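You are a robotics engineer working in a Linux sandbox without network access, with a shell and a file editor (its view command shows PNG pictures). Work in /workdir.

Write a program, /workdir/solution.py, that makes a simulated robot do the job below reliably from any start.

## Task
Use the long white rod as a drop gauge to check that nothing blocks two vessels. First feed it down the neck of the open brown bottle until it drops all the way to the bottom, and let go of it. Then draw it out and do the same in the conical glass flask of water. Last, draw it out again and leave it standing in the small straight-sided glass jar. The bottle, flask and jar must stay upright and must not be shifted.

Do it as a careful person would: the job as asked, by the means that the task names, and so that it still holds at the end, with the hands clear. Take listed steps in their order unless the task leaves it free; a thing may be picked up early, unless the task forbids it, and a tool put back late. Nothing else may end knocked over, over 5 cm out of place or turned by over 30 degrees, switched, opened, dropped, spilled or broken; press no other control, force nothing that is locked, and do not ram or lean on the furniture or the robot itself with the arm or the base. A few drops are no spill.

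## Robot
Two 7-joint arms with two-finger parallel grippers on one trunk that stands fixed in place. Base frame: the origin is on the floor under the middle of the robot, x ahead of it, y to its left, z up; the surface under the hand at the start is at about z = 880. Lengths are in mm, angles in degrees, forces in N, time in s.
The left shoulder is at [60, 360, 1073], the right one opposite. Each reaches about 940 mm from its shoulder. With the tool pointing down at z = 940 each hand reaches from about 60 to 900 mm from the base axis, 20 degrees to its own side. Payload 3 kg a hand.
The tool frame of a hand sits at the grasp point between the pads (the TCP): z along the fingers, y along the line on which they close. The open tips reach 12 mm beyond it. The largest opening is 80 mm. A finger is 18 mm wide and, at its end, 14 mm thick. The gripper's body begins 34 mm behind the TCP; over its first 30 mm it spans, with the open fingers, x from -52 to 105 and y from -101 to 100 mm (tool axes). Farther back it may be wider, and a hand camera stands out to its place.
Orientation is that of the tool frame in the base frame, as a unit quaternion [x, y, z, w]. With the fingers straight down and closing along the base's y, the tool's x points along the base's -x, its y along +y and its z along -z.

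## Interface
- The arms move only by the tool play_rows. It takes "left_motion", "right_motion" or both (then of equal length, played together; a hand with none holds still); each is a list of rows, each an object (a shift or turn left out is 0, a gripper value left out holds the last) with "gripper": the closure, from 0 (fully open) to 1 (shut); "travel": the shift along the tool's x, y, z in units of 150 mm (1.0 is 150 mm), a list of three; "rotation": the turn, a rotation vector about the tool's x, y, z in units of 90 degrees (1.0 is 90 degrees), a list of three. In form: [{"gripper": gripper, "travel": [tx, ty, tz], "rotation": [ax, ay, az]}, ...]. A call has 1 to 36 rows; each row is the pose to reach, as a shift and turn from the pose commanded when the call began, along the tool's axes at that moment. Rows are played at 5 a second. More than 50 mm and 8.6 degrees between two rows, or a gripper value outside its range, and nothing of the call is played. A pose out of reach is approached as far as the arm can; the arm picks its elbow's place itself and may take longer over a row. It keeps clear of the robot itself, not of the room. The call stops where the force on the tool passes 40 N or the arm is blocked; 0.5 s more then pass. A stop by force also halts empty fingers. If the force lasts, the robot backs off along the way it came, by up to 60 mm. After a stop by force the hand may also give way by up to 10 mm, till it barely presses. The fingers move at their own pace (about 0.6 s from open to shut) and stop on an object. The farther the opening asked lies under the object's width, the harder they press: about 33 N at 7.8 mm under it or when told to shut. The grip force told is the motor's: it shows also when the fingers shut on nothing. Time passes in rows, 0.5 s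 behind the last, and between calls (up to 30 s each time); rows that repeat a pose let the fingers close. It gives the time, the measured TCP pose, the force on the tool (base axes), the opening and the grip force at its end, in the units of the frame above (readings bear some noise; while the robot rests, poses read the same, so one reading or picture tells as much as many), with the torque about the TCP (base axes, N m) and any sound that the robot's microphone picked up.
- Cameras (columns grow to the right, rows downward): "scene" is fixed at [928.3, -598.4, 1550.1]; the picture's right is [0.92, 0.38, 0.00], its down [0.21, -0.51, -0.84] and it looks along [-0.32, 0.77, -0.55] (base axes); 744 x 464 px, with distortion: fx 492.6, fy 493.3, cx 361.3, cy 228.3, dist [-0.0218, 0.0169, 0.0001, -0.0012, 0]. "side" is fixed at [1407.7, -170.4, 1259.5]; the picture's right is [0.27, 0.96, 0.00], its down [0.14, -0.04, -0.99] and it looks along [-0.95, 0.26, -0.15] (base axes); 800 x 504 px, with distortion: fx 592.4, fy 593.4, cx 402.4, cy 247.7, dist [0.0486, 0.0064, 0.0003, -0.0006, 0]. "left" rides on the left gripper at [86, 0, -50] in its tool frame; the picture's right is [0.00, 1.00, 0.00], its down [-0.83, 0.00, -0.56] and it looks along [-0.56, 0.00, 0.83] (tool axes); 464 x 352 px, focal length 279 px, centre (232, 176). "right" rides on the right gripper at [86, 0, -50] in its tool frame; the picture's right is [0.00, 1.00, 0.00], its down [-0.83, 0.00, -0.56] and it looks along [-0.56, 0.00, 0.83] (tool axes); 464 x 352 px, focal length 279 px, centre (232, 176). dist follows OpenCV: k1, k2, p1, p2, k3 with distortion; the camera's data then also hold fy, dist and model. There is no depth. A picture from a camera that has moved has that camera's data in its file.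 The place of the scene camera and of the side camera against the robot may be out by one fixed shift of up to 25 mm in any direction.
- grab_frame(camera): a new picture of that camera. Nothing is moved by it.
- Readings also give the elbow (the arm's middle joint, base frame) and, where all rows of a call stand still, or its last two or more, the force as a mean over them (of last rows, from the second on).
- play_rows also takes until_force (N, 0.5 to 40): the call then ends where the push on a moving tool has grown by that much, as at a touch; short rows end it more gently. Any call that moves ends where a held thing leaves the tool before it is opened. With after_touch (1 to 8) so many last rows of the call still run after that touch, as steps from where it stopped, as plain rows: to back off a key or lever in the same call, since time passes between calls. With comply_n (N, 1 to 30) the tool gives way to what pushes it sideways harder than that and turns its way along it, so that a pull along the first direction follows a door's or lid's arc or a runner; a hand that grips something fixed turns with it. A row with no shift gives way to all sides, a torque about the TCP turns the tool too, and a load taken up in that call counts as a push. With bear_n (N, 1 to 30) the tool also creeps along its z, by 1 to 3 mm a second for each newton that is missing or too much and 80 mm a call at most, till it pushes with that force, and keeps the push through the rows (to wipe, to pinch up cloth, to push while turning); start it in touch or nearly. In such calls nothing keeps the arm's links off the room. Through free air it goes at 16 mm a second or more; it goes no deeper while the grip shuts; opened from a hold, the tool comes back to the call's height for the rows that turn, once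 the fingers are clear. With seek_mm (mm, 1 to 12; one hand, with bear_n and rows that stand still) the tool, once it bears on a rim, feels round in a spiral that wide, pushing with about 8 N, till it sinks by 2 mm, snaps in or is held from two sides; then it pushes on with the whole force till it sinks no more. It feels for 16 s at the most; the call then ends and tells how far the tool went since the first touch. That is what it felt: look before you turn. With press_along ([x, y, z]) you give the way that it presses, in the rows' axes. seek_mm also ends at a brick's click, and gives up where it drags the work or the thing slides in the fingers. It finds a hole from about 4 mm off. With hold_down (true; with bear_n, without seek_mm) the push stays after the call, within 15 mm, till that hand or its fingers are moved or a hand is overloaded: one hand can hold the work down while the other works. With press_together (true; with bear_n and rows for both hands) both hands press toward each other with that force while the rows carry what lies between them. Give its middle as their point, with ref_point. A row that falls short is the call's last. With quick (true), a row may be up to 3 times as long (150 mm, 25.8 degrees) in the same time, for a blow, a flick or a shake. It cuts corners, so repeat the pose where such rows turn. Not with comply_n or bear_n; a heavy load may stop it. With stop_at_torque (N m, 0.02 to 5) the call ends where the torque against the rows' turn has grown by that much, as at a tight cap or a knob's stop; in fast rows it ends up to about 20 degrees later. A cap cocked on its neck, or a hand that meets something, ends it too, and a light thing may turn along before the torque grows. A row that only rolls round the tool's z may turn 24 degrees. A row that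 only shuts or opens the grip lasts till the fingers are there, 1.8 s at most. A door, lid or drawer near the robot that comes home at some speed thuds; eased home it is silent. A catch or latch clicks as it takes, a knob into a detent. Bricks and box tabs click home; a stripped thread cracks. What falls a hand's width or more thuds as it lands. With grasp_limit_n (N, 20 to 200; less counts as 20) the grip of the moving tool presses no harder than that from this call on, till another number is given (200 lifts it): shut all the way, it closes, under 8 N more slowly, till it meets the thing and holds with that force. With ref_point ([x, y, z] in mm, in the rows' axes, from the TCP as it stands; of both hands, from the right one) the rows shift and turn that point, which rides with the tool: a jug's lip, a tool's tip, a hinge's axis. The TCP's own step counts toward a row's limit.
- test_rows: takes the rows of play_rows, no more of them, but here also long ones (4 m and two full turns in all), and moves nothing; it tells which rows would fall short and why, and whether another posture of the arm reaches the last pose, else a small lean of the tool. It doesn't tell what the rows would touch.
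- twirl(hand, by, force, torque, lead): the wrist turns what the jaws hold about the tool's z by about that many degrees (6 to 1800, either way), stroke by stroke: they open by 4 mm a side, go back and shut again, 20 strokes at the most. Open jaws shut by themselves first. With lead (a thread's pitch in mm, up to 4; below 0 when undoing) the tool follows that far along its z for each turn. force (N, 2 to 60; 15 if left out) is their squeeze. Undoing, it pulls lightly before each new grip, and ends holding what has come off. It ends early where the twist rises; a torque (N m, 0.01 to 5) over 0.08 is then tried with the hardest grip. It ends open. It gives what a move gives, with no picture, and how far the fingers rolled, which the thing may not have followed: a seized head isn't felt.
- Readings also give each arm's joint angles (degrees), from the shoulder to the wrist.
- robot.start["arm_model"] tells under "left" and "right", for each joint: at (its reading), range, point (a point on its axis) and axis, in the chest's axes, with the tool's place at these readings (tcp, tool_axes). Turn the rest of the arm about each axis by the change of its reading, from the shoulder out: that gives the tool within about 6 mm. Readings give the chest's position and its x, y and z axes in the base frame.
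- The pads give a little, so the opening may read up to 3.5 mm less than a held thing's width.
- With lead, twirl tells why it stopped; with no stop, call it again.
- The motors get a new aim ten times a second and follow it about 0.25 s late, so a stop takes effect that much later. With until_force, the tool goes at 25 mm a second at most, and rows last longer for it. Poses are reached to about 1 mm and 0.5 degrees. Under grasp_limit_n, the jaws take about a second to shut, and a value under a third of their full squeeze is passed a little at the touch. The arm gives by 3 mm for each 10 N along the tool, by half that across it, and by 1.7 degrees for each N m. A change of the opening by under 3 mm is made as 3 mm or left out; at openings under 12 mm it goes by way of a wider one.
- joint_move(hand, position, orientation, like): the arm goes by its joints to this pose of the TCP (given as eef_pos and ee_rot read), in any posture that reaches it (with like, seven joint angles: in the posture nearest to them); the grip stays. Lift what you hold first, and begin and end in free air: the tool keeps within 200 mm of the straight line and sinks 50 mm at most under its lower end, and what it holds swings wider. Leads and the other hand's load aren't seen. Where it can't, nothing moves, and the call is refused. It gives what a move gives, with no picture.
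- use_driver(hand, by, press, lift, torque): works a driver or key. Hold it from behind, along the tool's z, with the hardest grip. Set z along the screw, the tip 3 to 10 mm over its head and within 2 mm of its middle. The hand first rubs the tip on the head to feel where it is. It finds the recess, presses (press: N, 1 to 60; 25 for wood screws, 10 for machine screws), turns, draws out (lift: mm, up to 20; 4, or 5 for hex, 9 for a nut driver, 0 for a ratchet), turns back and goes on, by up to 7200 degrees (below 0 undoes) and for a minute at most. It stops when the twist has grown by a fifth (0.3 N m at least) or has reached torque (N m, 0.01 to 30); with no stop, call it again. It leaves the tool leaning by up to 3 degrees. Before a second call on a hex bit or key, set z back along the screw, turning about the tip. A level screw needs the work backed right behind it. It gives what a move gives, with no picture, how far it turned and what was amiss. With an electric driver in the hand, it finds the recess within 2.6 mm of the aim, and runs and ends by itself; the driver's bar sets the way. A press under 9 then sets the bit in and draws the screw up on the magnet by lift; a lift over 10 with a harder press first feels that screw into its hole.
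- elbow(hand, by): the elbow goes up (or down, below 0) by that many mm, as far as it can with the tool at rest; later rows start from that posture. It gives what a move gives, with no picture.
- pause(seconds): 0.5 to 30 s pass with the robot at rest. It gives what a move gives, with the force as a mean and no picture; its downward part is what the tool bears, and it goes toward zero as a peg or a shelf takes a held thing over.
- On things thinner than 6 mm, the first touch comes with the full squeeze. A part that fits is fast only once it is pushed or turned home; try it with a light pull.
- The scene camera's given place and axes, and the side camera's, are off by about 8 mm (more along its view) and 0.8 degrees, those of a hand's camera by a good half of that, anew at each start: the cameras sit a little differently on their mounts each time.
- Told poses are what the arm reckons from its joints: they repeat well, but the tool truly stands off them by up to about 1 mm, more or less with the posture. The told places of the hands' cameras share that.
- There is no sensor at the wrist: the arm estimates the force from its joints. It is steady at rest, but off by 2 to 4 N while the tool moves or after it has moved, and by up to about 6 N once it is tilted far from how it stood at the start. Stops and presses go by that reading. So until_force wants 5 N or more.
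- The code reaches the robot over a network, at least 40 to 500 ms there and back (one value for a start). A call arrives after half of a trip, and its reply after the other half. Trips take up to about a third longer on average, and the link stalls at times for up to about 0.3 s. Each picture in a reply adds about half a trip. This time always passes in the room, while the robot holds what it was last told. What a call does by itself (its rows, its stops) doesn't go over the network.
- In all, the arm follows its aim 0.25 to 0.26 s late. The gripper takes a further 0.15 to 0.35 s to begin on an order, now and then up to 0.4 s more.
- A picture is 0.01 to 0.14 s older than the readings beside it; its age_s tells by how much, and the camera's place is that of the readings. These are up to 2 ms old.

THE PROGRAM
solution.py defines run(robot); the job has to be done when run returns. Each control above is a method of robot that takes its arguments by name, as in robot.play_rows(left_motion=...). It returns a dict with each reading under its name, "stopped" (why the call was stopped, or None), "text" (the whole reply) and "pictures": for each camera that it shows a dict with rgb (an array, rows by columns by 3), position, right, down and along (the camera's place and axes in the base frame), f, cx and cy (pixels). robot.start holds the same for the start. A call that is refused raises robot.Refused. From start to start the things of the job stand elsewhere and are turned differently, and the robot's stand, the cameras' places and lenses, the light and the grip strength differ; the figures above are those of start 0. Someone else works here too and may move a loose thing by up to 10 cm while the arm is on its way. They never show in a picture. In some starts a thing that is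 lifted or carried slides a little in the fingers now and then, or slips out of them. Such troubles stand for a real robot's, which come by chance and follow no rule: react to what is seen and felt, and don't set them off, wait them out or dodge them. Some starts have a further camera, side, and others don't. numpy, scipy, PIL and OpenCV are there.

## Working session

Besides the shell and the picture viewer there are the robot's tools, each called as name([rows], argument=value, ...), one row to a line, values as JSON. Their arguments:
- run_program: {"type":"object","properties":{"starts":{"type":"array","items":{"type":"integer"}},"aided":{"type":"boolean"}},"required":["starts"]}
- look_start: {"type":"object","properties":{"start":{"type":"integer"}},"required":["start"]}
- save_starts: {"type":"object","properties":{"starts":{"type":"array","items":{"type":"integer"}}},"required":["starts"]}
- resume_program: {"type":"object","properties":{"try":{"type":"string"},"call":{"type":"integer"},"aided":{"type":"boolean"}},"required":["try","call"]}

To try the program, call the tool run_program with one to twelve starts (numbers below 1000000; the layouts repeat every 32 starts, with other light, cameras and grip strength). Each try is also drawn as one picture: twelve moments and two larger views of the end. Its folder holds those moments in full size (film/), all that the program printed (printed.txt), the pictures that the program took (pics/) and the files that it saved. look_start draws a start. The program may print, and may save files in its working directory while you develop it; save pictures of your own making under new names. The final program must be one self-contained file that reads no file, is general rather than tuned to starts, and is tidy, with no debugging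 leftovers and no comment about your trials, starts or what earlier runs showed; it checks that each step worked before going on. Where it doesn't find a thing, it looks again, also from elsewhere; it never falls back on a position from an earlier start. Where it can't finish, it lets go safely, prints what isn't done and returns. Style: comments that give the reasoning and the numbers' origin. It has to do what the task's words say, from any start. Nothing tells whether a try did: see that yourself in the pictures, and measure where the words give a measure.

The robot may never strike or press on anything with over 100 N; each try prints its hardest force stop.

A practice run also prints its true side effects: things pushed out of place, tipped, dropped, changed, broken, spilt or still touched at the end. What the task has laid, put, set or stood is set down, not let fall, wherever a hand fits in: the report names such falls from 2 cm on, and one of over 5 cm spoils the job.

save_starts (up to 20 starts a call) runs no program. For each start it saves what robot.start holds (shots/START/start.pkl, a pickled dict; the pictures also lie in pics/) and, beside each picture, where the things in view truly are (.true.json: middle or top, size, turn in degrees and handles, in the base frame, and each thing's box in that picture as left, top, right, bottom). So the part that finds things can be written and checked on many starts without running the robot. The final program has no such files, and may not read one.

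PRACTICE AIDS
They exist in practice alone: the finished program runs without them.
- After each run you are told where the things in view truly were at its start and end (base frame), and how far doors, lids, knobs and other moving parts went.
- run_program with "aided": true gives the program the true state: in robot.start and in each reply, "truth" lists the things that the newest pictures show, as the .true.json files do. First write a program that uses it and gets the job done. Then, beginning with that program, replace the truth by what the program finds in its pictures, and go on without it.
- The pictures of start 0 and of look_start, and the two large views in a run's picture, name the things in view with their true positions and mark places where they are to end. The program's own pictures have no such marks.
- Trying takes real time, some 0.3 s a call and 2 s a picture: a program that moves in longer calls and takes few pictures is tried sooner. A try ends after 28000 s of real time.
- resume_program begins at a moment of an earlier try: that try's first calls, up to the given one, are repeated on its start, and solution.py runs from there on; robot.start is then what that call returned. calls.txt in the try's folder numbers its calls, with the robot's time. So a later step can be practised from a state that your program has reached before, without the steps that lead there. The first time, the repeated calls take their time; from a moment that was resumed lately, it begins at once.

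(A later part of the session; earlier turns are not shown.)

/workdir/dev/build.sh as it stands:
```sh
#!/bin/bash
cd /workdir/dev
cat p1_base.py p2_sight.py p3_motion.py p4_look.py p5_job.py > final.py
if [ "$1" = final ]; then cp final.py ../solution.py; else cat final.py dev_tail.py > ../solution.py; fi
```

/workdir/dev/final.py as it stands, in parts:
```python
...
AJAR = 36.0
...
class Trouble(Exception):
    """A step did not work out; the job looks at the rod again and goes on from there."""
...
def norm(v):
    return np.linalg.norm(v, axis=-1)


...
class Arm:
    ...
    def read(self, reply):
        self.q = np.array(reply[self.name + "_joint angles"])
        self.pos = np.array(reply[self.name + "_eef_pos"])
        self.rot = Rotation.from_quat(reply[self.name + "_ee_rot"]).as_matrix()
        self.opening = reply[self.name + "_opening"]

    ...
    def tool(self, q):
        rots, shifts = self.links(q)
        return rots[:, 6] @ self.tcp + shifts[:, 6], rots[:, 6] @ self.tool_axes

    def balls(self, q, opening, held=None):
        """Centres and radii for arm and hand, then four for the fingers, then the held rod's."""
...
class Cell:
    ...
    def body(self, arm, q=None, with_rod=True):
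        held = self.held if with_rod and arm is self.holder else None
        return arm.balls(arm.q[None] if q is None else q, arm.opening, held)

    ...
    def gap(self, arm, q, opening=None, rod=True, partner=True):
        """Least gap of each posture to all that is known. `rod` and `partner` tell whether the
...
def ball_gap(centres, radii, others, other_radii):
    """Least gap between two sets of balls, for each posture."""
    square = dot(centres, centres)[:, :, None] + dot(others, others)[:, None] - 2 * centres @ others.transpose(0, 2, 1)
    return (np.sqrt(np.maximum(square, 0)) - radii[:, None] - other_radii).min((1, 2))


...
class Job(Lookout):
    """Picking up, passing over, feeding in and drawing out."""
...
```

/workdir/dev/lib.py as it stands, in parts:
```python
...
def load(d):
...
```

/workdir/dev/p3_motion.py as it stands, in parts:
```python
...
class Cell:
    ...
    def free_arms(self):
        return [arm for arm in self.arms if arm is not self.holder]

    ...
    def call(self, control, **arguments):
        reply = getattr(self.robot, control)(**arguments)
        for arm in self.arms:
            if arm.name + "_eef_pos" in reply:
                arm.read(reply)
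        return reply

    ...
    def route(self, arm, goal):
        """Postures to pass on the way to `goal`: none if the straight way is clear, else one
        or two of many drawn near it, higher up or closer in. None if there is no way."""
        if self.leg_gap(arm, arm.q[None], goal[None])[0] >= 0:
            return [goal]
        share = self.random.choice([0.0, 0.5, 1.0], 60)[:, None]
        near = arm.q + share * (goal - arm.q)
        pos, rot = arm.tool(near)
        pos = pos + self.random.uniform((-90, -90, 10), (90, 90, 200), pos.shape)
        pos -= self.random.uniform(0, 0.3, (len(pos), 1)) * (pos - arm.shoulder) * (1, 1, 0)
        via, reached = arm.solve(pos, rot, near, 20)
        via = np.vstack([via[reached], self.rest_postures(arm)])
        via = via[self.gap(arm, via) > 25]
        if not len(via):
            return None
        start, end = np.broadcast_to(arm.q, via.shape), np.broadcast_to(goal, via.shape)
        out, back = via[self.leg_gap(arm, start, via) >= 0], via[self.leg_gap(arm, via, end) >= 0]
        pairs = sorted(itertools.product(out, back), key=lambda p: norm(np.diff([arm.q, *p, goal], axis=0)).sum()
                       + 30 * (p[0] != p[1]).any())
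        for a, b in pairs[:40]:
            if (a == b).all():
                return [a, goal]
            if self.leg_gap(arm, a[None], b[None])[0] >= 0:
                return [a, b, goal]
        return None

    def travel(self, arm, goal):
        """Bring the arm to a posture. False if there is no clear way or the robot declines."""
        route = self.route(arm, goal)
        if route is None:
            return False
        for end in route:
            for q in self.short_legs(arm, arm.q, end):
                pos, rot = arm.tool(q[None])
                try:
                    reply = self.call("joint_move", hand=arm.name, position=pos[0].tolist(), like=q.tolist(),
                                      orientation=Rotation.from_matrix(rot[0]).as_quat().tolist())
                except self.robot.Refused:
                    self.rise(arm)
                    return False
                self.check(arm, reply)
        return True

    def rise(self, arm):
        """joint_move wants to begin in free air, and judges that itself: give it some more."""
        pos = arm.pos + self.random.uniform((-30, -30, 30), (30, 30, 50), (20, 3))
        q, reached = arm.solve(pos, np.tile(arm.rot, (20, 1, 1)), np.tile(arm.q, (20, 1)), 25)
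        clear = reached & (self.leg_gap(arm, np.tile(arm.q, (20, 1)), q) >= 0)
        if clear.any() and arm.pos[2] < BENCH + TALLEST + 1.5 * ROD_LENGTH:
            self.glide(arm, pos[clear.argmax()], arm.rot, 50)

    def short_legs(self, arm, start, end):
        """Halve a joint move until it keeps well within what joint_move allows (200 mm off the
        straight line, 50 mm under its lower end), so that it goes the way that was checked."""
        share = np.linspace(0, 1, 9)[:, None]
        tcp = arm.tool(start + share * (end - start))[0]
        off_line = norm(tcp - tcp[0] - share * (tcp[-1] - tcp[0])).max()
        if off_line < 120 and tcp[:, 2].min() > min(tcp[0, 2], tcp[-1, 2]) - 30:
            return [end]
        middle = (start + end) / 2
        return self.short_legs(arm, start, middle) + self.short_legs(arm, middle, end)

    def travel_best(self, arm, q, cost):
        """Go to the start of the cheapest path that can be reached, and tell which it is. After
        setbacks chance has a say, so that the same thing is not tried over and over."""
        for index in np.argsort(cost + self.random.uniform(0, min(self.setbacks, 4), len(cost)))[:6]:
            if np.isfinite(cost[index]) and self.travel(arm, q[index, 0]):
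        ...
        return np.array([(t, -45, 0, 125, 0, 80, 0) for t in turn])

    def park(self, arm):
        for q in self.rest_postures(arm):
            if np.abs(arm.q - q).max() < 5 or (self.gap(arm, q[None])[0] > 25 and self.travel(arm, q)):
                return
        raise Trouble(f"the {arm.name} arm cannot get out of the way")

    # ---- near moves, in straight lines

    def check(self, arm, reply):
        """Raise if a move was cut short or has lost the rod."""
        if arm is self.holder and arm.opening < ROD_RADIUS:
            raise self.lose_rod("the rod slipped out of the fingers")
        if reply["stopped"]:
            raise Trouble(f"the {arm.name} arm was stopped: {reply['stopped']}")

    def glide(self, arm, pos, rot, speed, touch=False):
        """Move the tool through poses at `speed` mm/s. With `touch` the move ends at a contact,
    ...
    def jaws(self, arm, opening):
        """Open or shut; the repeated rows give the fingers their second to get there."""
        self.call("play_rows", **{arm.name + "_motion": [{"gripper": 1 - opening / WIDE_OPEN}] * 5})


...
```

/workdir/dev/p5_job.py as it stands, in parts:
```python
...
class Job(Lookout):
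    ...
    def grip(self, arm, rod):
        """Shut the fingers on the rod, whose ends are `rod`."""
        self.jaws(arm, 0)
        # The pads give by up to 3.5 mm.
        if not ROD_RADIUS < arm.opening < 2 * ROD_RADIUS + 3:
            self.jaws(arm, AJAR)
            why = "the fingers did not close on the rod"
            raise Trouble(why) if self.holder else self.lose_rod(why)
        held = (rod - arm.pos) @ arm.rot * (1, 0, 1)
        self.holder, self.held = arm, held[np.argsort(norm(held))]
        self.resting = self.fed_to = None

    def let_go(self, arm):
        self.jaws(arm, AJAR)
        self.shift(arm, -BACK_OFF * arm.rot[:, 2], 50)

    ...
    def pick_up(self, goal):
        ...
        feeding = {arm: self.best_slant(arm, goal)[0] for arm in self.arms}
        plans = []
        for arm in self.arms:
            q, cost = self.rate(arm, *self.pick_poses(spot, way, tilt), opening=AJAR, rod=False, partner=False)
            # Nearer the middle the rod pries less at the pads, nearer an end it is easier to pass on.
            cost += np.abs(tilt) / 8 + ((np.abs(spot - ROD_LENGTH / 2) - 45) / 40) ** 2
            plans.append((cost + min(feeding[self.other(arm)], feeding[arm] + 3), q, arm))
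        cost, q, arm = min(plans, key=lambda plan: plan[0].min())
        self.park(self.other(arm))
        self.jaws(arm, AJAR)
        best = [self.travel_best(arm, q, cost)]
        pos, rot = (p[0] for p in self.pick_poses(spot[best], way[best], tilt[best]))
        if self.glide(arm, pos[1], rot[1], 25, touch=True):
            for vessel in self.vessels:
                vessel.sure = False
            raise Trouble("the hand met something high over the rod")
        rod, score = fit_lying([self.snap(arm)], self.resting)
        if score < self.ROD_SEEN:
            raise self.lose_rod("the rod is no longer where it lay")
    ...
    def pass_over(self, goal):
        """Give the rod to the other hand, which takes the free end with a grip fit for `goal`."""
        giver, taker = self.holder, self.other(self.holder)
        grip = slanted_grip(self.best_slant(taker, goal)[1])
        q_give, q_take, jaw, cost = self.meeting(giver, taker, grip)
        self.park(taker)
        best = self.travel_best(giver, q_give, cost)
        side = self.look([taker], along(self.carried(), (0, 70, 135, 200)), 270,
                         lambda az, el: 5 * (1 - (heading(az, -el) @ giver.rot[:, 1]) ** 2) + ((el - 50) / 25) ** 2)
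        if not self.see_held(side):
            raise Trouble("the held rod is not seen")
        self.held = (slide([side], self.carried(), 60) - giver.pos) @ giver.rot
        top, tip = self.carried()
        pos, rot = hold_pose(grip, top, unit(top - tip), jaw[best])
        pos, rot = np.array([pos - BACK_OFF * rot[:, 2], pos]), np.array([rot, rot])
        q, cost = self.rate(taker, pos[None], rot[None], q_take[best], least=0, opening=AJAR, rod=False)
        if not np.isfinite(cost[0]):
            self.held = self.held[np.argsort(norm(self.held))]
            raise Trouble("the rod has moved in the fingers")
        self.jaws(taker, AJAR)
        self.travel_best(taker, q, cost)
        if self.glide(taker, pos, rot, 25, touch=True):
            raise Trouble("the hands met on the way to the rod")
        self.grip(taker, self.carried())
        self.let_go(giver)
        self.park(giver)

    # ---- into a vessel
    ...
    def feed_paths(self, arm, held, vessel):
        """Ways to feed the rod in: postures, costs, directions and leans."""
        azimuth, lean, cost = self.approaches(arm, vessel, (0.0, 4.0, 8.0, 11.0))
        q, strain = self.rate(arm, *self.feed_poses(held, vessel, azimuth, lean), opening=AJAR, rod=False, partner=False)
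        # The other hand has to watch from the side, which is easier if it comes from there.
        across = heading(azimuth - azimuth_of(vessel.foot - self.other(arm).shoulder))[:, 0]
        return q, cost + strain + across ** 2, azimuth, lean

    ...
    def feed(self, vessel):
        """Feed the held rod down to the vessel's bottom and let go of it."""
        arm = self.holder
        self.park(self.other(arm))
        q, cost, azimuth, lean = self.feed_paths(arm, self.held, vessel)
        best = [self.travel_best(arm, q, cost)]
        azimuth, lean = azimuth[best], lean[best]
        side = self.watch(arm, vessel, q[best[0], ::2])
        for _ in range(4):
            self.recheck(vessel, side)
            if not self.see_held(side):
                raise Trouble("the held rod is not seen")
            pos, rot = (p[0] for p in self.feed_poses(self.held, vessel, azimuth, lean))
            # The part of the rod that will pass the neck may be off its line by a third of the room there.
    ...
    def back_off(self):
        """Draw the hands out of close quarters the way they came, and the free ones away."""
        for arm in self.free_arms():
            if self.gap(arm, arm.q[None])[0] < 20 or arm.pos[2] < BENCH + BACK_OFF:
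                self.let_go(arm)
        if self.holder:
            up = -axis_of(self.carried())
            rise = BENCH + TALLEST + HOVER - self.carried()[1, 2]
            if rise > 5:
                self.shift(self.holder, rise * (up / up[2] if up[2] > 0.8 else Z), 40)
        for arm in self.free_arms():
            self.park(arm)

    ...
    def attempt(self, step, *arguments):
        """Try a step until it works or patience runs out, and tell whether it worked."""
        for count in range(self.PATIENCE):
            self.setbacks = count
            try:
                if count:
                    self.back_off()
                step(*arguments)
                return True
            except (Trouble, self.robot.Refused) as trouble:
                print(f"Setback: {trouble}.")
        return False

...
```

```bash
cd /workdir/dev; cat > a.py <<'E'
import pickle,numpy as np
exec(open('final.py').read())
np.set_printoptions(precision=0,suppress=True,linewidth=200)
D=pickle.load(open('/workdir/runs/014_start50/log.pkl','rb'))
class R: start=D['start']
j=Job(R)
def restore(n):
    s=D['log'][n-1]['state']
    for a in j.arms: a.pos,a.rot,a.q,a.opening=s['arms'][a.name]
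    for a in j.arms:
        if a.name+'_eef_pos' in D['log'][n-1]['rep']: a.read(D['log'][n-1]['rep'])
    for v,f in zip(j.vessels,s['feet']): v.foot=f; v.sure=True
    j.holder={a.name:a for a in j.arms}.get(s['holder']); j.held=s['held']; j.resting=s['resting']
restore(59); a=j.arms[0]
for p in ((-45,125,80),(-35,85,100),(-30,75,105),(-45,95,90),(-50,90,100)):
  for t in (20,45,-5,70):
    q=np.array([[-t,p[0],0,p[1],0,p[2],0.]]); c,r=a.balls(q,80)
    print(q[0],a.tool(q)[0][0],a.tool(q)[1][0][:,2]*100,'box',(c[0]-r[:,None]).min(0),(c[0]+r[:,None]).max(0),'gap',j.gap(a,q,partner=False),ball_gap(c,r,*j.body(j.arms[1])))
E
python a.py
```

```text
[-20. -45.   0. 125.   0.  80.   0.] [ 391.  480. 1338.] [ 32.  12. -94.] box [-220.  187. 1081.] [ 431.  574. 1623.] gap [101.] [85.]
[-45. -45.   0. 125.   0.  80.   0.] [ 309.  609. 1338.] [ 24.  24. -94.] box [-168.  132. 1081.] [ 377.  677. 1623.] gap [70.] [140.]
[  5. -45.   0. 125.   0.  80.   0.] [ 411.  329. 1338.] [ 34.  -3. -94.] box [-233.  223. 1081.] [ 452.  494. 1623.] gap [101.] [22.]
[-70. -45.   0. 125.   0.  80.   0.] [ 180.  691. 1338.] [ 12.  32. -94.] box [-113.   80. 1081.] [ 274.  731. 1623.] gap [11.] [90.]
[-20. -35.   0.  85.   0. 100.   0.] [ 349.  465. 1554.] [ 47.  17. -87.] box [-180.  204. 1094.] [ 378.  555. 1820.] gap [114.] [155.]
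[-45. -35.   0.  85.   0. 100.   0.] [ 277.  577. 1554.] [ 35.  35. -87.] box [-138.  162. 1094.] [ 339.  639. 1820.] gap [102.] [138.]
[  5. -35.   0.  85.   0. 100.   0.] [ 366.  333. 1554.] [ 50.  -4. -87.] box [-191.  229. 1094.] [ 395.  490. 1820.] gap [114.] [163.]
[-70. -35.   0.  85.   0. 100.   0.] [ 165.  649. 1554.] [ 17.  47. -87.] box [ -96.  120. 1094.] [ 255.  678. 1820.] gap [50.] [99.]
[-20. -30.   0.  75.   0. 105.   0.] [ 348.  465. 1582.] [ 47.  17. -87.] box [-159.  214. 1099.] [ 377.  555. 1849.] gap [119.] [147.]
[-45. -30.   0.  75.   0. 105.   0.] [ 277.  577. 1582.] [ 35.  35. -87.] box [-122.  178. 1099.] [ 338.  638. 1849.] gap [114.] [132.]
[  5. -30.   0.  75.   0. 105.   0.] [ 365.  333. 1582.] [ 50.  -4. -87.] box [-167.  229. 1099.] [ 394.  487. 1849.] gap [119.] [154.]
[-70. -30.   0.  75.   0. 105.   0.] [ 165.  648. 1582.] [ 17.  47. -87.] box [ -86.  141. 1099.] [ 255.  677. 1849.] gap [72.] [107.]
[-20. -45.   0.  95.   0.  90.   0.] [ 320.  455. 1563.] [ 60.  22. -77.] box [-220.  187. 1081.] [ 347.  542. 1804.] gap [101.] [171.]
[-45. -45.   0.  95.   0.  90.   0.] [ 255.  555. 1563.] [ 45.  45. -77.] box [-168.  132. 1081.] [ 311.  611. 1804.] gap [70.] [151.]
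[  5. -45.   0.  95.   0.  90.   0.] [ 335.  336. 1563.] [ 64.  -6. -77.] box [-233.  233. 1081.] [ 353.  494. 1804.] gap [101.] [181.]
[-70. -45.   0.  95.   0.  90.   0.] [ 154.  620. 1563.] [ 22.  60. -77.] box [-113.   80. 1081.] [ 242.  647. 1804.] gap [11.] [90.]
[-20. -50.   0.  90.   0. 100.   0.] [ 243.  427. 1584.] [ 60.  22. -77.] box [-238.  179. 1074.] [ 271.  514. 1826.] gap [94.] [178.]
[-45. -50.   0.  90.   0. 100.   0.] [ 198.  498. 1584.] [ 45.  45. -77.] box [-181.  119. 1074.] [ 254.  554. 1826.] gap [56.] [157.]
[  5. -50.   0.  90.   0. 100.   0.] [ 254.  343. 1584.] [ 64.  -6. -77.] box [-251.  241. 1074.] [ 272.  496. 1826.] gap [94.] [189.]
[-70. -50.   0.  90.   0. 100.   0.] [ 127.  543. 1584.] [ 22.  60. -77.] box [-121.   62. 1074.] [ 214.  571. 1826.] gap [-6.] [89.]
```

View /workdir/start0/pics/000_side.png

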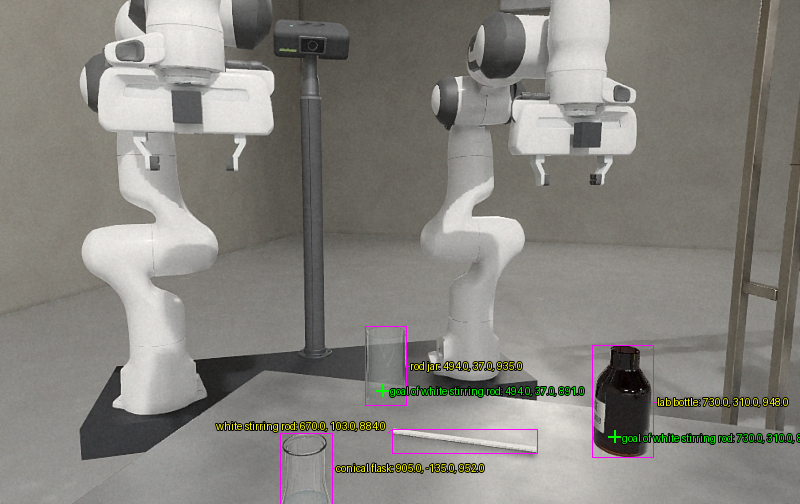

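```bash
cd /workdir/dev; cp p3_motion.py old/p3_motion_014.py; cp p5_job.py old/p5_job_014.py; python - <<'E'
s=open('p3_motion.py').read()
a=s.index("    def travel(self, arm, goal):"); b=s.index("    # ---- near moves")
s=s[:a]+'''    def travel(self, arm, goal):
        """Bring the arm to a posture, and tell whether there was a clear way."""
        route = self.route(arm, goal)
        for end in route:
            self.swing(arm, arm.q, end)
        return bool(route)

    def swing(self, arm, start, end):
        """A straight move of the joints. It is halved until hand and rod keep well within what
        joint_move allows (200 mm off the straight line, 50 mm under its lower end), so that it
        goes the way that was checked. What the robot declines is halved too, and at last done
        by rows."""
        share = np.linspace(0, 1, 9)[:, None]
        q = start + share * (end - start)
        pos, rot = arm.tool(q)
        ends = self.body(arm, q)[0][:, len(arm.ball_radius):]
        off_line = norm(ends - ends[0] - share[:, None] * (ends[-1] - ends[0])).max()
        dip = (ends[[0, -1], :, 2].min(0) - ends[..., 2].min(0)).max()
        small = np.abs(end - start).max() < 10
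        if small or (off_line < 130 and dip < 30):
            try:
                reply = self.call("joint_move", hand=arm.name, position=pos[-1].tolist(), like=end.tolist(),
                                  orientation=Rotation.from_matrix(rot[-1]).as_quat().tolist())
                self.check(arm, reply)
                return
            except self.robot.Refused:
                if small:
                    self.glide(arm, pos[4::4], rot[4::4], 70)
                    return
        self.swing(arm, start, q[4])
        self.swing(arm, q[4], end)

    def travel_best(self, arm, q, cost):
        """Go to the start of the cheapest path that passes the other arm and can be reached, and
        tell which it is. After setbacks chance has a say, so that the same thing is not tried
        over and over."""
        partner = self.body(self.other(arm), with_rod=False)
        order = np.argsort(cost + self.random.uniform(0, min(self.setbacks, 4), len(cost)))
        free = (i for i in order if np.isfinite(cost[i])
                and ball_gap(*self.body(arm, q[i], with_rod=False), *partner).min() > 10)
        for index in itertools.islice(free, 6):
            if self.travel(arm, q[index, 0]):
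                return index
        raise Trouble(f"the {arm.name} arm finds no clear way")

    def travel_alone(self, arm, q, cost):
        """As travel_best, for paths that were rated without the other arm: that makes room first."""
        self.park(self.other(arm), q[cost.argmin()])
        return self.travel_best(arm, q, cost)

    @staticmethod
    def rest_postures(arm):
        """Drawn in with the hand pointing forward and down, half a metre over the bench or
        higher, and turned more or less outward."""
        return np.array([(turn * arm.outward * arm.axes[0, 2], lean, 0, elbow, 0, wrist, 0)
                         for lean, elbow, wrist in ((-45, 125, 80), (-35, 85, 100)) for turn in (20.0, 45.0, -5.0)])

    def park(self, arm, busy=()):
        """Draw an arm in, and tell whether there was a way. It takes the first rest posture that
        leaves 150 mm to the other arm, now and in its postures `busy`, or else the roomiest."""
        other, postures = self.other(arm), self.rest_postures(arm)
        room = np.min([ball_gap(*self.body(arm, postures), *self.body(other, q[None])) for q in (other.q, *busy)], 0)
        for q in postures[np.argsort(-np.minimum(room, 150), kind="stable")]:
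            if np.abs(arm.q - q).max() < 8 or (self.gap(arm, q[None])[0] > 25 and self.travel(arm, q)):
                return True
        return False

'''+s[b:]
s=s.replace('''        """Postures to pass on the way to `goal`: none if the straight way is clear, else one
        or two of many drawn near it, higher up or closer in. None if there is no way."""''','''        """Postures that lead to `goal`: itself if the straight way is clear, else first one or
        two of many drawn near that way, higher up or closer in. Empty if there is no way."""''')
s=s.replace('''        if not len(via):
            return None
''','''        if not len(via):
            return []
''').replace('''                return [a, b, goal]
        return None
''','''                return [a, b, goal]
        return []
''')
open('p3_motion.py','w').write(s)
s=open('p5_job.py').read()
s=s.replace('''        self.park(self.other(arm))
        self.jaws(arm, AJAR)
        best = [self.travel_best(arm, q, cost)]''','''        self.jaws(arm, AJAR)
        best = [self.travel_alone(arm, q, cost)]''')
s=s.replace('''        self.park(taker)
        best = self.travel_best(giver, q_give, cost)''','''        best = self.travel_alone(giver, q_give, cost)''')
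s=s.replace('''        self.let_go(giver)
        self.park(giver)
''','''        self.let_go(giver)
''')
s=s.replace('''        self.park(self.other(arm))
        q, cost, azimuth, lean = self.feed_paths(arm, self.held, vessel)
        best = [self.travel_best(arm, q, cost)]''','''        q, cost, azimuth, lean = self.feed_paths(arm, self.held, vessel)
        best = [self.travel_alone(arm, q, cost)]''')
s=s.replace('''        """Draw the hands out of close quarters the way they came, and the free ones away."""''','''        """Draw the hands out of close quarters the way they came, and the free ones away. Tells
        whether they got away."""''')
s=s.replace('''        for arm in self.free_arms():
            self.park(arm)

    def lay_down''','''        return all([self.park(arm) for arm in self.free_arms()])

    def lay_down''')
s=s.replace('''        self.back_off()
        if self.holder:
            self.lay_down()
            self.back_off()
''','''        if self.holder:
            self.back_off()
            self.lay_down()
        if not self.back_off():
            raise Trouble("an arm cannot get out of the way")
''')
open('p5_job.py','w').write(s)
E
grep -n "park\|travel_alone\|travel_best" p4_look.py p5_job.py; ./build.sh; export OMP_NUM_THREADS=1 OPENBLAS_NUM_THREADS=1; (python fake.py $(seq 0 15) > /tmp/f1.txt &  python fake.py $(seq 16 31) > /tmp/f2.txt; wait); cat /tmp/f1.txt /tmp/f2.txt | cut -c1-200
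```

```text
p4_look.py:60:        self.travel_best(arm, q, cost)
p5_job.py:62:        best = [self.travel_alone(arm, q, cost)]
p5_job.py:129:        best = self.travel_alone(giver, q_give, cost)
p5_job.py:143:        self.travel_best(taker, q, cost)
p5_job.py:203:        best = [self.travel_alone(arm, q, cost)]
p5_job.py:269:        best = [self.travel_alone(arm, q, cost)]
p5_job.py:316:        return all([self.park(arm) for arm in self.free_arms()])
p5_job.py:326:        best = self.travel_best(arm, *self.rate(arm, pos, np.repeat(rot, 3, 1)))
0 ok 88 12 52 0.4 PICK:r-90 2.5 3.2 0.3 PASS:l40h214 0.3 0.6 w(360,33,4) FEED 5.4 2.2 w(360,33,4) DRAW:l30t0 2.4 2.2 0.3 PASS:r60h170 1.2 0.9 w(359,34,0) FEED 2.0 0.9 w(359,34,0) DRAW:r60t0 0.9 0.5 w(
1 ok 75 9 54 1.4 PICK:r90 3.9 4.1 0.6 PASS:l40h265 0.4 1.2 w(360,34,7) FEED 1.1 2.9 w(360,34,7) DRAW:l40t0 0.7 0.4 w(360,33,3) FEED 1.0 0.7 w(359,34,11) DRAW:r40t0 0.5 0.5 w(359,34,3) FEED
2 ok 75 9 61 0.4 PICK:r90 3.5 3.4 1.0 PASS:l40h240 0.3 1.1 w(360,34,7) FEED 0.9 2.7 w(360,33,7) DRAW:l30t0 0.7 0.5 w(360,33,1) FEED 0.7 0.5 w(360,33,1) DRAW:l30t0 0.1 0.3 w(360,33,2) FEED
3 ok 74 8 52 0.4 PICK:r90 3.4 3.2 1.2 PASS:l40h219 0.4 1.4 w(360,34,6) FEED 2.6 1.1 w(360,34,6) DRAW:l60t0 2.0 0.5 w(360,33,5) FEED 2.1 0.5 w(360,33,5) DRAW:l60t0 0.6 0.3 w(360,33,2) FEED
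4 ok 75 8 52 0.4 PICK:r90 3.5 2.3 1.0 PASS:l40h240 0.4 0.5 w(360,33,2) FEED 1.0 1.9 w(359,33,3) DRAW:r40t0 0.8 0.5 w(359,33,3) FEED 2.3 0.6 w(359,33,3) DRAW:r30t0 1.7 2.0 w(359,33,7) FEED
5 ok 76 9 55 0.4 PICK:r90 3.5 3.4 1.0 PASS:l40h240 0.3 0.5 w(359,34,0) FEED 1.3 0.4 w(360,33,7) DRAW:r50t0 0.9 0.5 w(360,33,2) FEED 1.9 0.5 w(360,33,2) DRAW:r30t0 1.3 2.5 w(360,34,19) FEED
6 ok 72 8 49 1.7 PICK:r90 4.2 3.2 0.7 PASS:l50h271 1.5 1.5 w(360,33,6) FEED 2.4 1.5 w(360,33,6) DRAW:l50t0 0.9 0.5 w(360,33,0) FEED 1.3 0.5 w(360,33,0) DRAW:l50t0 0.5 0.4 w(360,33,0) FEED
7 ok 75 9 53 0.4 PICK:r90 3.5 3.4 1.0 PASS:l40h240 0.3 0.5 w(359,34,4) FEED 1.6 0.5 w(359,34,4) DRAW:l50t0 1.1 0.9 w(359,34,2) FEED 0.8 2.5 w(360,33,13) DRAW:r30t0 0.3 0.7 w(360,33,10) FEED
8 ok 78 9 51 0.4 PICK:r90 3.5 3.4 1.0 PASS:l40h240 0.3 0.7 w(360,33,8) FEED 4.0 2.3 w(360,33,9) DRAW:l40t0 3.7 1.2 w(360,34,1) FEED 3.3 1.1 w(360,34,2) DRAW:l60t4 0.6 0.3 w(360,33,4) FEED
9 ok 76 9 43 2.0 PICK:l90 3.7 3.2 1.7 PASS:r60h257 1.6 0.6 w(359,34,4) FEED 5.5 0.6 w(359,34,7) DRAW:l60t8 1.1 0.7 w(359,34,6) FEED 0.9 0.8 w(359,34,8) DRAW:l30t0 0.3 0.4 w(359,34,3) FEED
10 ok 72 8 48 1.5 PICK:l90 4.5 5.1 0.7 PASS:r60h353 1.1 0.6 w(360,33,5) FEED 2.1 0.7 w(360,33,9) DRAW:r60t0 0.9 0.4 w(360,33,7) FEED 1.1 0.9 w(359,33,2) DRAW:l40t0 0.5 0.3 w(359,34,1) FEED
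11 ok 71 8 53 0.4 PICK:r-90 2.7 3.4 0.3 PASS:l40h208 0.3 0.5 w(359,34,3) FEED 1.6 0.3 w(359,34,4) DRAW:r60t0 1.0 0.5 w(359,34,2) FEED 1.6 1.0 w(359,34,2) DRAW:r50t0 0.6 0.5 w(359,34,1) FEED
12 ok 75 8 48 2.4 PICK:r90 3.5 2.9 1.3 PASS:l50h219 2.2 1.1 w(360,33,2) FEED 3.1 1.1 w(360,33,2) DRAW:l50t4 0.8 0.3 w(360,33,4) FEED 1.0 0.4 w(360,33,4) DRAW:l40t0 0.4 1.0 w(360,33,4) FEED
13 ok 73 9 61 0.4 PICK:r90 3.5 3.4 1.0 PASS:l40h240 0.3 0.6 w(360,33,4) FEED 0.8 2.4 w(360,33,10) DRAW:l30t0 0.6 0.6 w(360,33,12) FEED 0.6 0.7 w(360,33,12) DRAW:l30t0 0.2 0.7 w(360,33,5) FEED
14 ok 76 8 52 0.9 PICK:r90 4.1 2.5 0.7 PASS:l40h261 0.4 0.5 w(359,34,0) FEED 1.1 2.1 w(359,34,0) DRAW:l40t0 0.7 0.4 w(359,34,3) FEED 1.0 0.6 w(359,34,11) DRAW:r40t0 0.5 0.5 w(359,34,6) FEED
15 ok 67 7 47 0.4 PICK:l90 3.7 4.2 1.5 PASS:r40h217 0.3 0.6 w(359,34,6) FEED 4.0 0.4 w(360,33,3) DRAW:l60t0 3.6 0.8 w(360,33,11) FEED 3.9 1.1 w(360,34,4) DRAW:l60t4 0.9 0.7 w(360,33,3) FEED
16 ok 78 10 64 0.4 PICK:r-90 2.5 2.5 0.1 PASS:l40h203 0.3 1.0 w(359,34,1) FEED 1.1 2.7 w(359,34,1) DRAW:l40t0 0.8 0.6 w(359,34,3) FEED 0.9 0.9 w(359,34,3) DRAW:l40t0 0.3 0.3 w(359,34,2) FEED
17 ok 70 8 54 0.8 PICK:r-90 2.9 1.6 0.4 PASS:l60h247 0.5 0.6 w(360,33,5) FEED 3.9 0.5 w(359,34,4) DRAW:r60t4 2.1 0.6 w(359,34,1) FEED 2.3 1.0 w(359,34,2) DRAW:r60t0 0.8 0.5 w(359,34,2) FEED
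18 ok 90 11 56 4.7 PICK:l90 3.3 4.4 0.7 PASS:r30h236 2.6 0.9 0.2 PASS:l40h201 0.5 4.9 w(756,21,2) FEED 1.3 6.5 w(756,21,2) DRAW:l30t0 0.9 3.1 w(450,21,7) FEED 3.6 2.7 w(576,33,7) DRAW:l60t0 2.6 1.9 w(
19 ok 75 9 50 0.4 PICK:r90 3.5 3.4 1.0 PASS:l40h240 0.4 0.6 w(360,33,5) FEED 4.2 0.6 w(360,33,5) DRAW:l50t0 3.7 0.7 w(360,33,7) FEED 3.9 0.7 w(360,33,7) DRAW:l50t8 0.5 0.7 w(360,33,8) FEED
20 ok 76 8 57 0.4 PICK:r90 3.4 3.1 1.2 PASS:l40h219 0.3 1.0 w(359,33,4) FEED 1.1 2.6 w(359,33,4) DRAW:l40t0 0.7 0.6 w(359,34,7) FEED 1.4 0.5 w(360,33,3) DRAW:r50t0 0.6 0.6 w(360,33,3) FEED
21 ok 74 8 52 0.3 PICK:r90 3.5 2.3 1.0 PASS:l40h240 0.3 0.5 w(360,33,2) FEED 1.0 2.2 w(360,33,3) DRAW:l30t0 0.7 0.8 w(360,33,10) FEED 0.6 0.8 w(360,33,10) DRAW:l30t0 0.1 0.7 w(360,33,8) FEED
22 ok 73 9 56 0.5 PICK:r-90 2.8 2.4 0.1 PASS:l50h203 0.4 0.6 w(359,34,0) FEED 1.2 0.6 w(359,34,0) DRAW:l50t0 0.8 0.4 w(359,34,3) FEED 0.9 0.6 w(359,34,11) DRAW:l40t0 0.3 0.3 w(359,34,3) FEED
23 ok 78 10 51 0.4 PICK:r90 3.5 2.9 1.0 PASS:l40h240 0.4 0.6 w(360,33,4) FEED 0.8 2.2 w(360,33,4) DRAW:l30t0 0.6 0.6 w(360,33,10) FEED 0.6 0.6 w(360,33,10) DRAW:l30t0 0.1 0.8 w(360,33,7) FEED
24 ok 71 9 59 0.3 PICK:r90 3.5 2.8 1.3 PASS:l40h219 0.2 0.4 w(359,34,3) FEED 0.9 2.4 w(360,33,13) DRAW:r30t0 0.7 0.5 w(360,33,4) FEED 1.4 0.5 w(360,33,4) DRAW:r30t0 0.9 2.1 w(360,33,31) FEED
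25 ok 84 12 48 2.4 PICK:r-90 2.8 1.3 0.3 PASS:l50h247 2.3 1.0 w(359,33,1) FEED 9.5 1.0 w(359,33,1) DRAW:l60t4 2.8 2.2 0.2 PASS:r60h216 3.3 1.2 w(359,34,4) FEED 3.2 1.1 w(359,33,5) DRAW:r60t4 0.6 0.4 w
26 ok 77 8 51 0.4 PICK:r90 3.5 2.5 1.0 PASS:l40h240 0.3 0.7 w(360,33,5) FEED 1.6 0.6 w(360,33,5) DRAW:l60t0 0.9 0.4 w(360,33,0) FEED 1.2 0.5 w(359,34,6) DRAW:r40t0 0.6 0.6 w(359,34,8) FEED
27 ok 72 8 59 0.4 PICK:r90 3.4 3.2 1.2 PASS:l40h219 0.3 1.1 w(360,33,4) FEED 1.3 1.1 w(360,33,4) DRAW:l50t0 0.8 0.5 w(360,33,3) FEED 1.1 0.5 w(360,33,3) DRAW:l50t0 0.4 0.3 w(360,33,0) FEED
28 ok 74 9 56 0.4 PICK:r90 3.5 1.9 1.0 PASS:l40h240 0.3 0.5 w(360,33,1) FEED 1.2 0.6 w(359,34,12) DRAW:r50t0 0.9 0.5 w(359,34,1) FEED 1.0 0.6 w(359,34,1) DRAW:r30t0 0.4 0.5 w(359,34,9) FEED
29 ok 75 8 59 0.4 PICK:l90 3.4 4.2 1.1 PASS:r40h220 0.2 0.4 w(360,33,2) FEED 0.7 2.5 w(359,34,6) DRAW:l30t0 0.6 0.3 w(359,34,0) FEED 0.6 0.3 w(359,34,1) DRAW:l30t0 0.1 0.4 w(359,34,6) FEED
30 ok 71 8 56 0.3 PICK:r90 3.5 2.9 1.2 PASS:l40h219 0.3 0.5 w(359,34,5) FEED 1.2 0.5 w(359,34,5) DRAW:l50t0 0.8 0.3 w(359,34,0) FEED 1.4 0.3 w(359,34,0) DRAW:l50t0 0.7 0.9 w(359,34,3) FEED
31 ok 69 7 49 0.3 PICK:l-90 2.3 1.9 0.2 PASS:r40h178 0.2 0.4 w(359,34,4) FEED 2.1 0.3 w(359,34,4) DRAW:r60t0 1.5 0.6 w(359,34,6) FEED 2.5 0.7 w(359,34,8) DRAW:r60t0 1.0 0.9 w(359,34,15) FEED
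```

run_program(starts=[50,9,15,19,20,21,22,23,24,25], aided=true)

```text
start 50: the program ran to its end; ended at 397 s after 181 calls; force stops 0; side effects: none; picture: runs/017_start50/film.png
truly, at the start (base frame, mm): white stirring rod middle [365.0, 512.0, 884.0], turned 15.0 degrees; lab bottle middle [614.0, 865.0, 948.0], turned 34.0 degrees; conical flask middle [687.0, 622.0, 952.0], turned 2.0 degrees; rod jar middle [308.0, 313.0, 935.0], turned -49.0 degrees; marker pen middle [663.0, 447.0, 889.0], turned -45.0 degrees
truly, at the end (base frame, mm): white stirring rod middle [306.0, 338.0, 987.0], turned -175.0 degrees; lab bottle middle [614.0, 865.0, 948.0], turned 34.0 degrees; conical flask middle [687.0, 622.0, 952.0], turned 2.0 degrees; rod jar middle [308.0, 313.0, 935.0], turned -49.0 degrees
44  MOVED white stirring rod [365.0, 512.0, 884.0]->[279.0, 506.0, 884.0]
48 Setback: the fingers did not close on the rod.
113 The rod went down to the bottom of the bottle and stands there.
146 The rod went down to the bottom of the flask and stands there.
176 The rod went down to the bottom of the jar and stands there.

start 9: the program ran to its end; ended at 359 s after 183 calls; force stops 0; side effects: none; picture: runs/017_start9/film.png
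truly, at the start (base frame, mm): white stirring rod middle [670.0, 53.0, 884.0], turned -30.0 degrees; lab bottle middle [896.0, -59.0, 948.0], turned 169.0 degrees; conical flask middle [799.0, 246.0, 952.0], turned 61.0 degrees; rod jar middle [558.0, -78.0, 935.0], turned -94.0 degrees
truly, at the end (base frame, mm): white stirring rod middle [545.0, -56.0, 987.0], turned 87.0 degrees; lab bottle middle [896.0, -59.0, 948.0], turned 169.0 degrees; conical flask middle [799.0, 246.0, 952.0], turned 61.0 degrees; rod jar middle [558.0, -78.0, 935.0], turned -94.0 degrees
47 Setback: the rod slipped out of the fingers.
67 Setback: the rod slipped out of the fingers.
120 The rod went down to the bottom of the bottle and stands there.
149 The rod went down to the bottom of the flask and stands there.
179 The rod went down to the bottom of the jar and stands there.

start 15: the program ran to its end; ended at 325 s after 148 calls; force stops 0; side effects: none; picture: runs/017_start15/film.png
truly, at the start (base frame, mm): white stirring rod middle [620.0, 53.0, 884.0], turned -30.0 degrees; lab bottle middle [826.0, -54.0, 948.0], turned 141.0 degrees; conical flask middle [930.0, 74.0, 952.0], turned 118.0 degrees; rod jar middle [447.0, -85.0, 935.0], turned 88.0 degrees; marker pen middle [784.0, -203.0, 889.0], turned -90.0 degrees
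truly, at the end (base frame, mm): white stirring rod middle [448.0, -60.0, 987.0], turned -148.0 degrees; lab bottle middle [826.0, -54.0, 948.0], turned 141.0 degrees; conical flask middle [930.0, 74.0, 952.0], turned 118.0 degrees; rod jar middle [447.0, -85.0, 935.0], turned 88.0 degrees
42  MOVED white stirring rod [620.0, 53.0, 884.0]->[541.0, 98.0, 884.0]
46 Setback: the fingers did not close on the rod.
93 The rod went down to the bottom of the bottle and stands there.
120 The rod went down to the bottom of the flask and stands there.
146 The rod went down to the bottom of the jar and stands there.

start 19: the program ran to its end; ended at 246 s after 130 calls; force stops 0; side effects: none; picture: runs/017_start19/film.png
truly, at the start (base frame, mm): white stirring rod middle [620.0, 53.0, 884.0], turned -30.0 degrees; lab bottle middle [654.0, 299.0, 948.0], turned 119.0 degrees; conical flask middle [913.0, 15.0, 952.0], turned -93.0 degrees; rod jar middle [532.0, -270.0, 935.0], turned -69.0 degrees; marker pen middle [784.0, -203.0, 889.0], turned -90.0 degrees
truly, at the end (base frame, mm): white stirring rod middle [528.0, -246.0, 987.0], turned -115.0 degrees; lab bottle middle [654.0, 299.0, 948.0], turned 119.0 degrees; conical flask middle [913.0, 15.0, 952.0], turned -93.0 degrees; rod jar middle [532.0, -270.0, 935.0], turned -69.0 degrees
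72 The rod went down to the bottom of the bottle and stands there.
101 The rod went down to the bottom of the flask and stands there.
127 The rod went down to the bottom of the jar and stands there.

start 20: the program ran to its end; ended at 267 s after 135 calls; force stops 0; side effects: none; picture: runs/017_start20/film.png
truly, at the start (base frame, mm): white stirring rod middle [620.0, 53.0, 884.0], turned -30.0 degrees; lab bottle middle [787.0, 306.0, 948.0], turned 13.0 degrees; conical flask middle [817.0, 50.0, 952.0], turned 95.0 degrees; rod jar middle [660.0, -321.0, 935.0], turned 66.0 degrees
truly, at the end (base frame, mm): white stirring rod middle [643.0, -338.0, 988.0], turned -34.0 degrees; lab bottle middle [787.0, 306.0, 948.0], turned 13.0 degrees; conical flask middle [817.0, 50.0, 952.0], turned 95.0 degrees; rod jar middle [660.0, -321.0, 935.0], turned 66.0 degrees
truly, parts that move: yellow spray bottle trigger turns from 0 (shut) to 20 (open) degrees: -0 at the start, -0 to -0 on the way, -0 at the end
75 The rod went down to the bottom of the bottle and stands there.
104 The rod went down to the bottom of the flask and stands there.
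132 The rod went down to the bottom of the jar and stands there.

start 21: the program ran to its end; ended at 392 s after 177 calls; force stops 0; side effects: none; picture: runs/017_start21/film.png
truly, at the start (base frame, mm): white stirring rod middle [570.0, 53.0, 884.0], turned -30.0 degrees; lab bottle middle [823.0, 114.0, 948.0], turned 78.0 degrees; conical flask middle [651.0, 249.0, 952.0], turned -134.0 degrees; rod jar middle [514.0, -257.0, 935.0], turned 108.0 degrees; marker pen middle [734.0, -203.0, 889.0], turned -90.0 degrees
truly, at the end (base frame, mm): white stirring rod middle [506.0, -233.0, 988.0], turned -117.0 degrees; lab bottle middle [823.0, 114.0, 948.0], turned 78.0 degrees; conical flask middle [651.0, 249.0, 952.0], turned -134.0 degrees; rod jar middle [514.0, -257.0, 935.0], turned 108.0 degrees
43  MOVED white stirring rod [570.0, 53.0, 884.0]->[613.0, 5.0, 884.0]
47 Setback: the fingers did not close on the rod.
70 Setback: the rod slipped out of the fingers.
116 The rod went down to the bottom of the bottle and stands there.
145 The rod went down to the bottom of the flask and stands there.
172 The rod went down to the bottom of the jar and stands there.

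start 22: the program ran to its end; ended at 371 s after 184 calls; force stops 0; side effects: none; picture: runs/017_start22/film.png
truly, at the start (base frame, mm): white stirring rod middle [620.0, 53.0, 884.0], turned -30.0 degrees; lab bottle middle [877.0, 131.0, 948.0], turned 19.0 degrees; conical flask middle [776.0, 8.0, 952.0], turned 96.0 degrees; rod jar middle [703.0, -208.0, 935.0], turned -28.0 degrees
truly, at the end (base frame, mm): white stirring rod middle [678.0, -211.0, 986.0], turned -104.0 degrees; lab bottle middle [877.0, 131.0, 948.0], turned 19.0 degrees; conical flask middle [776.0, 8.0, 952.0], turned 96.0 degrees; rod jar middle [703.0, -208.0, 935.0], turned -28.0 degrees
47 Setback: the rod slipped out of the fingers.
93 The rod went down to the bottom of the bottle and stands there.
103 Setback: the rod slipped out of the fingers.
121 Setback: the rod slipped out of the fingers.
154 The rod went down to the bottom of the flask and stands there.
181 The rod went down to the bottom of the jar and stands there.

start 23: the program ran to its end; ended at 255 s after 137 calls; force stops 0; side effects: none; picture: runs/017_start23/film.png
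truly, at the start (base frame, mm): white stirring rod middle [570.0, 53.0, 884.0], turned -30.0 degrees; lab bottle middle [714.0, 305.0, 948.0], turned -33.0 degrees; conical flask middle [638.0, -137.0, 952.0], turned -154.0 degrees; rod jar middle [502.0, -218.0, 935.0], turned -95.0 degrees
truly, at the end (base frame, mm): white stirring rod middle [494.0, -195.0, 987.0], turned -31.0 degrees; lab bottle middle [714.0, 305.0, 948.0], turned -33.0 degrees; conical flask middle [638.0, -137.0, 952.0], turned -154.0 degrees; rod jar middle [502.0, -218.0, 935.0], turned -95.0 degrees
76 The rod went down to the bottom of the bottle and stands there.
105 The rod went down to the bottom of the flask and stands there.
132 The rod went down to the bottom of the jar and stands there.

start 24: the program ran to its end; ended at 249 s after 128 calls; force stops 0; side effects: none; picture: runs/017_start24/film.png
truly, at the start (base frame, mm): white stirring rod middle [570.0, 3.0, 884.0], turned -30.0 degrees; lab bottle middle [766.0, 9.0, 948.0], turned 68.0 degrees; conical flask middle [768.0, -113.0, 952.0], turned 1.0 degrees; rod jar middle [435.0, -126.0, 935.0], turned 153.0 degrees
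truly, at the end (base frame, mm): white stirring rod middle [430.0, -151.0, 987.0], turned 113.0 degrees; lab bottle middle [766.0, 9.0, 948.0], turned 68.0 degrees; conical flask middle [768.0, -113.0, 952.0], turned 1.0 degrees; rod jar middle [435.0, -126.0, 935.0], turned 153.0 degrees
72 The rod went down to the bottom of the bottle and stands there.
100 The rod went down to the bottom of the flask and stands there.
126 The rod went down to the bottom of the jar and stands there.

start 25: the program ran to its end; ended at 282 s after 146 calls; force stops 0; side effects: none; picture: runs/017_start25/film.png
truly, at the start (base frame, mm): white stirring rod middle [670.0, 3.0, 884.0], turned -30.0 degrees; lab bottle middle [924.0, 99.0, 948.0], turned 41.0 degrees; conical flask middle [918.0, -53.0, 952.0], turned 8.0 degrees; rod jar middle [804.0, 11.0, 935.0], turned -122.0 degrees
truly, at the end (base frame, mm): white stirring rod middle [796.0, -12.0, 988.0], turned 38.0 degrees; lab bottle middle [924.0, 99.0, 948.0], turned 41.0 degrees; conical flask middle [918.0, -53.0, 952.0], turned 8.0 degrees; rod jar middle [804.0, 11.0, 935.0], turned -122.0 degrees
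72 The rod went down to the bottom of the bottle and stands there.
117 The rod went down to the bottom of the flask and stands there.
144 The rod went down to the bottom of the jar and stands there.
```

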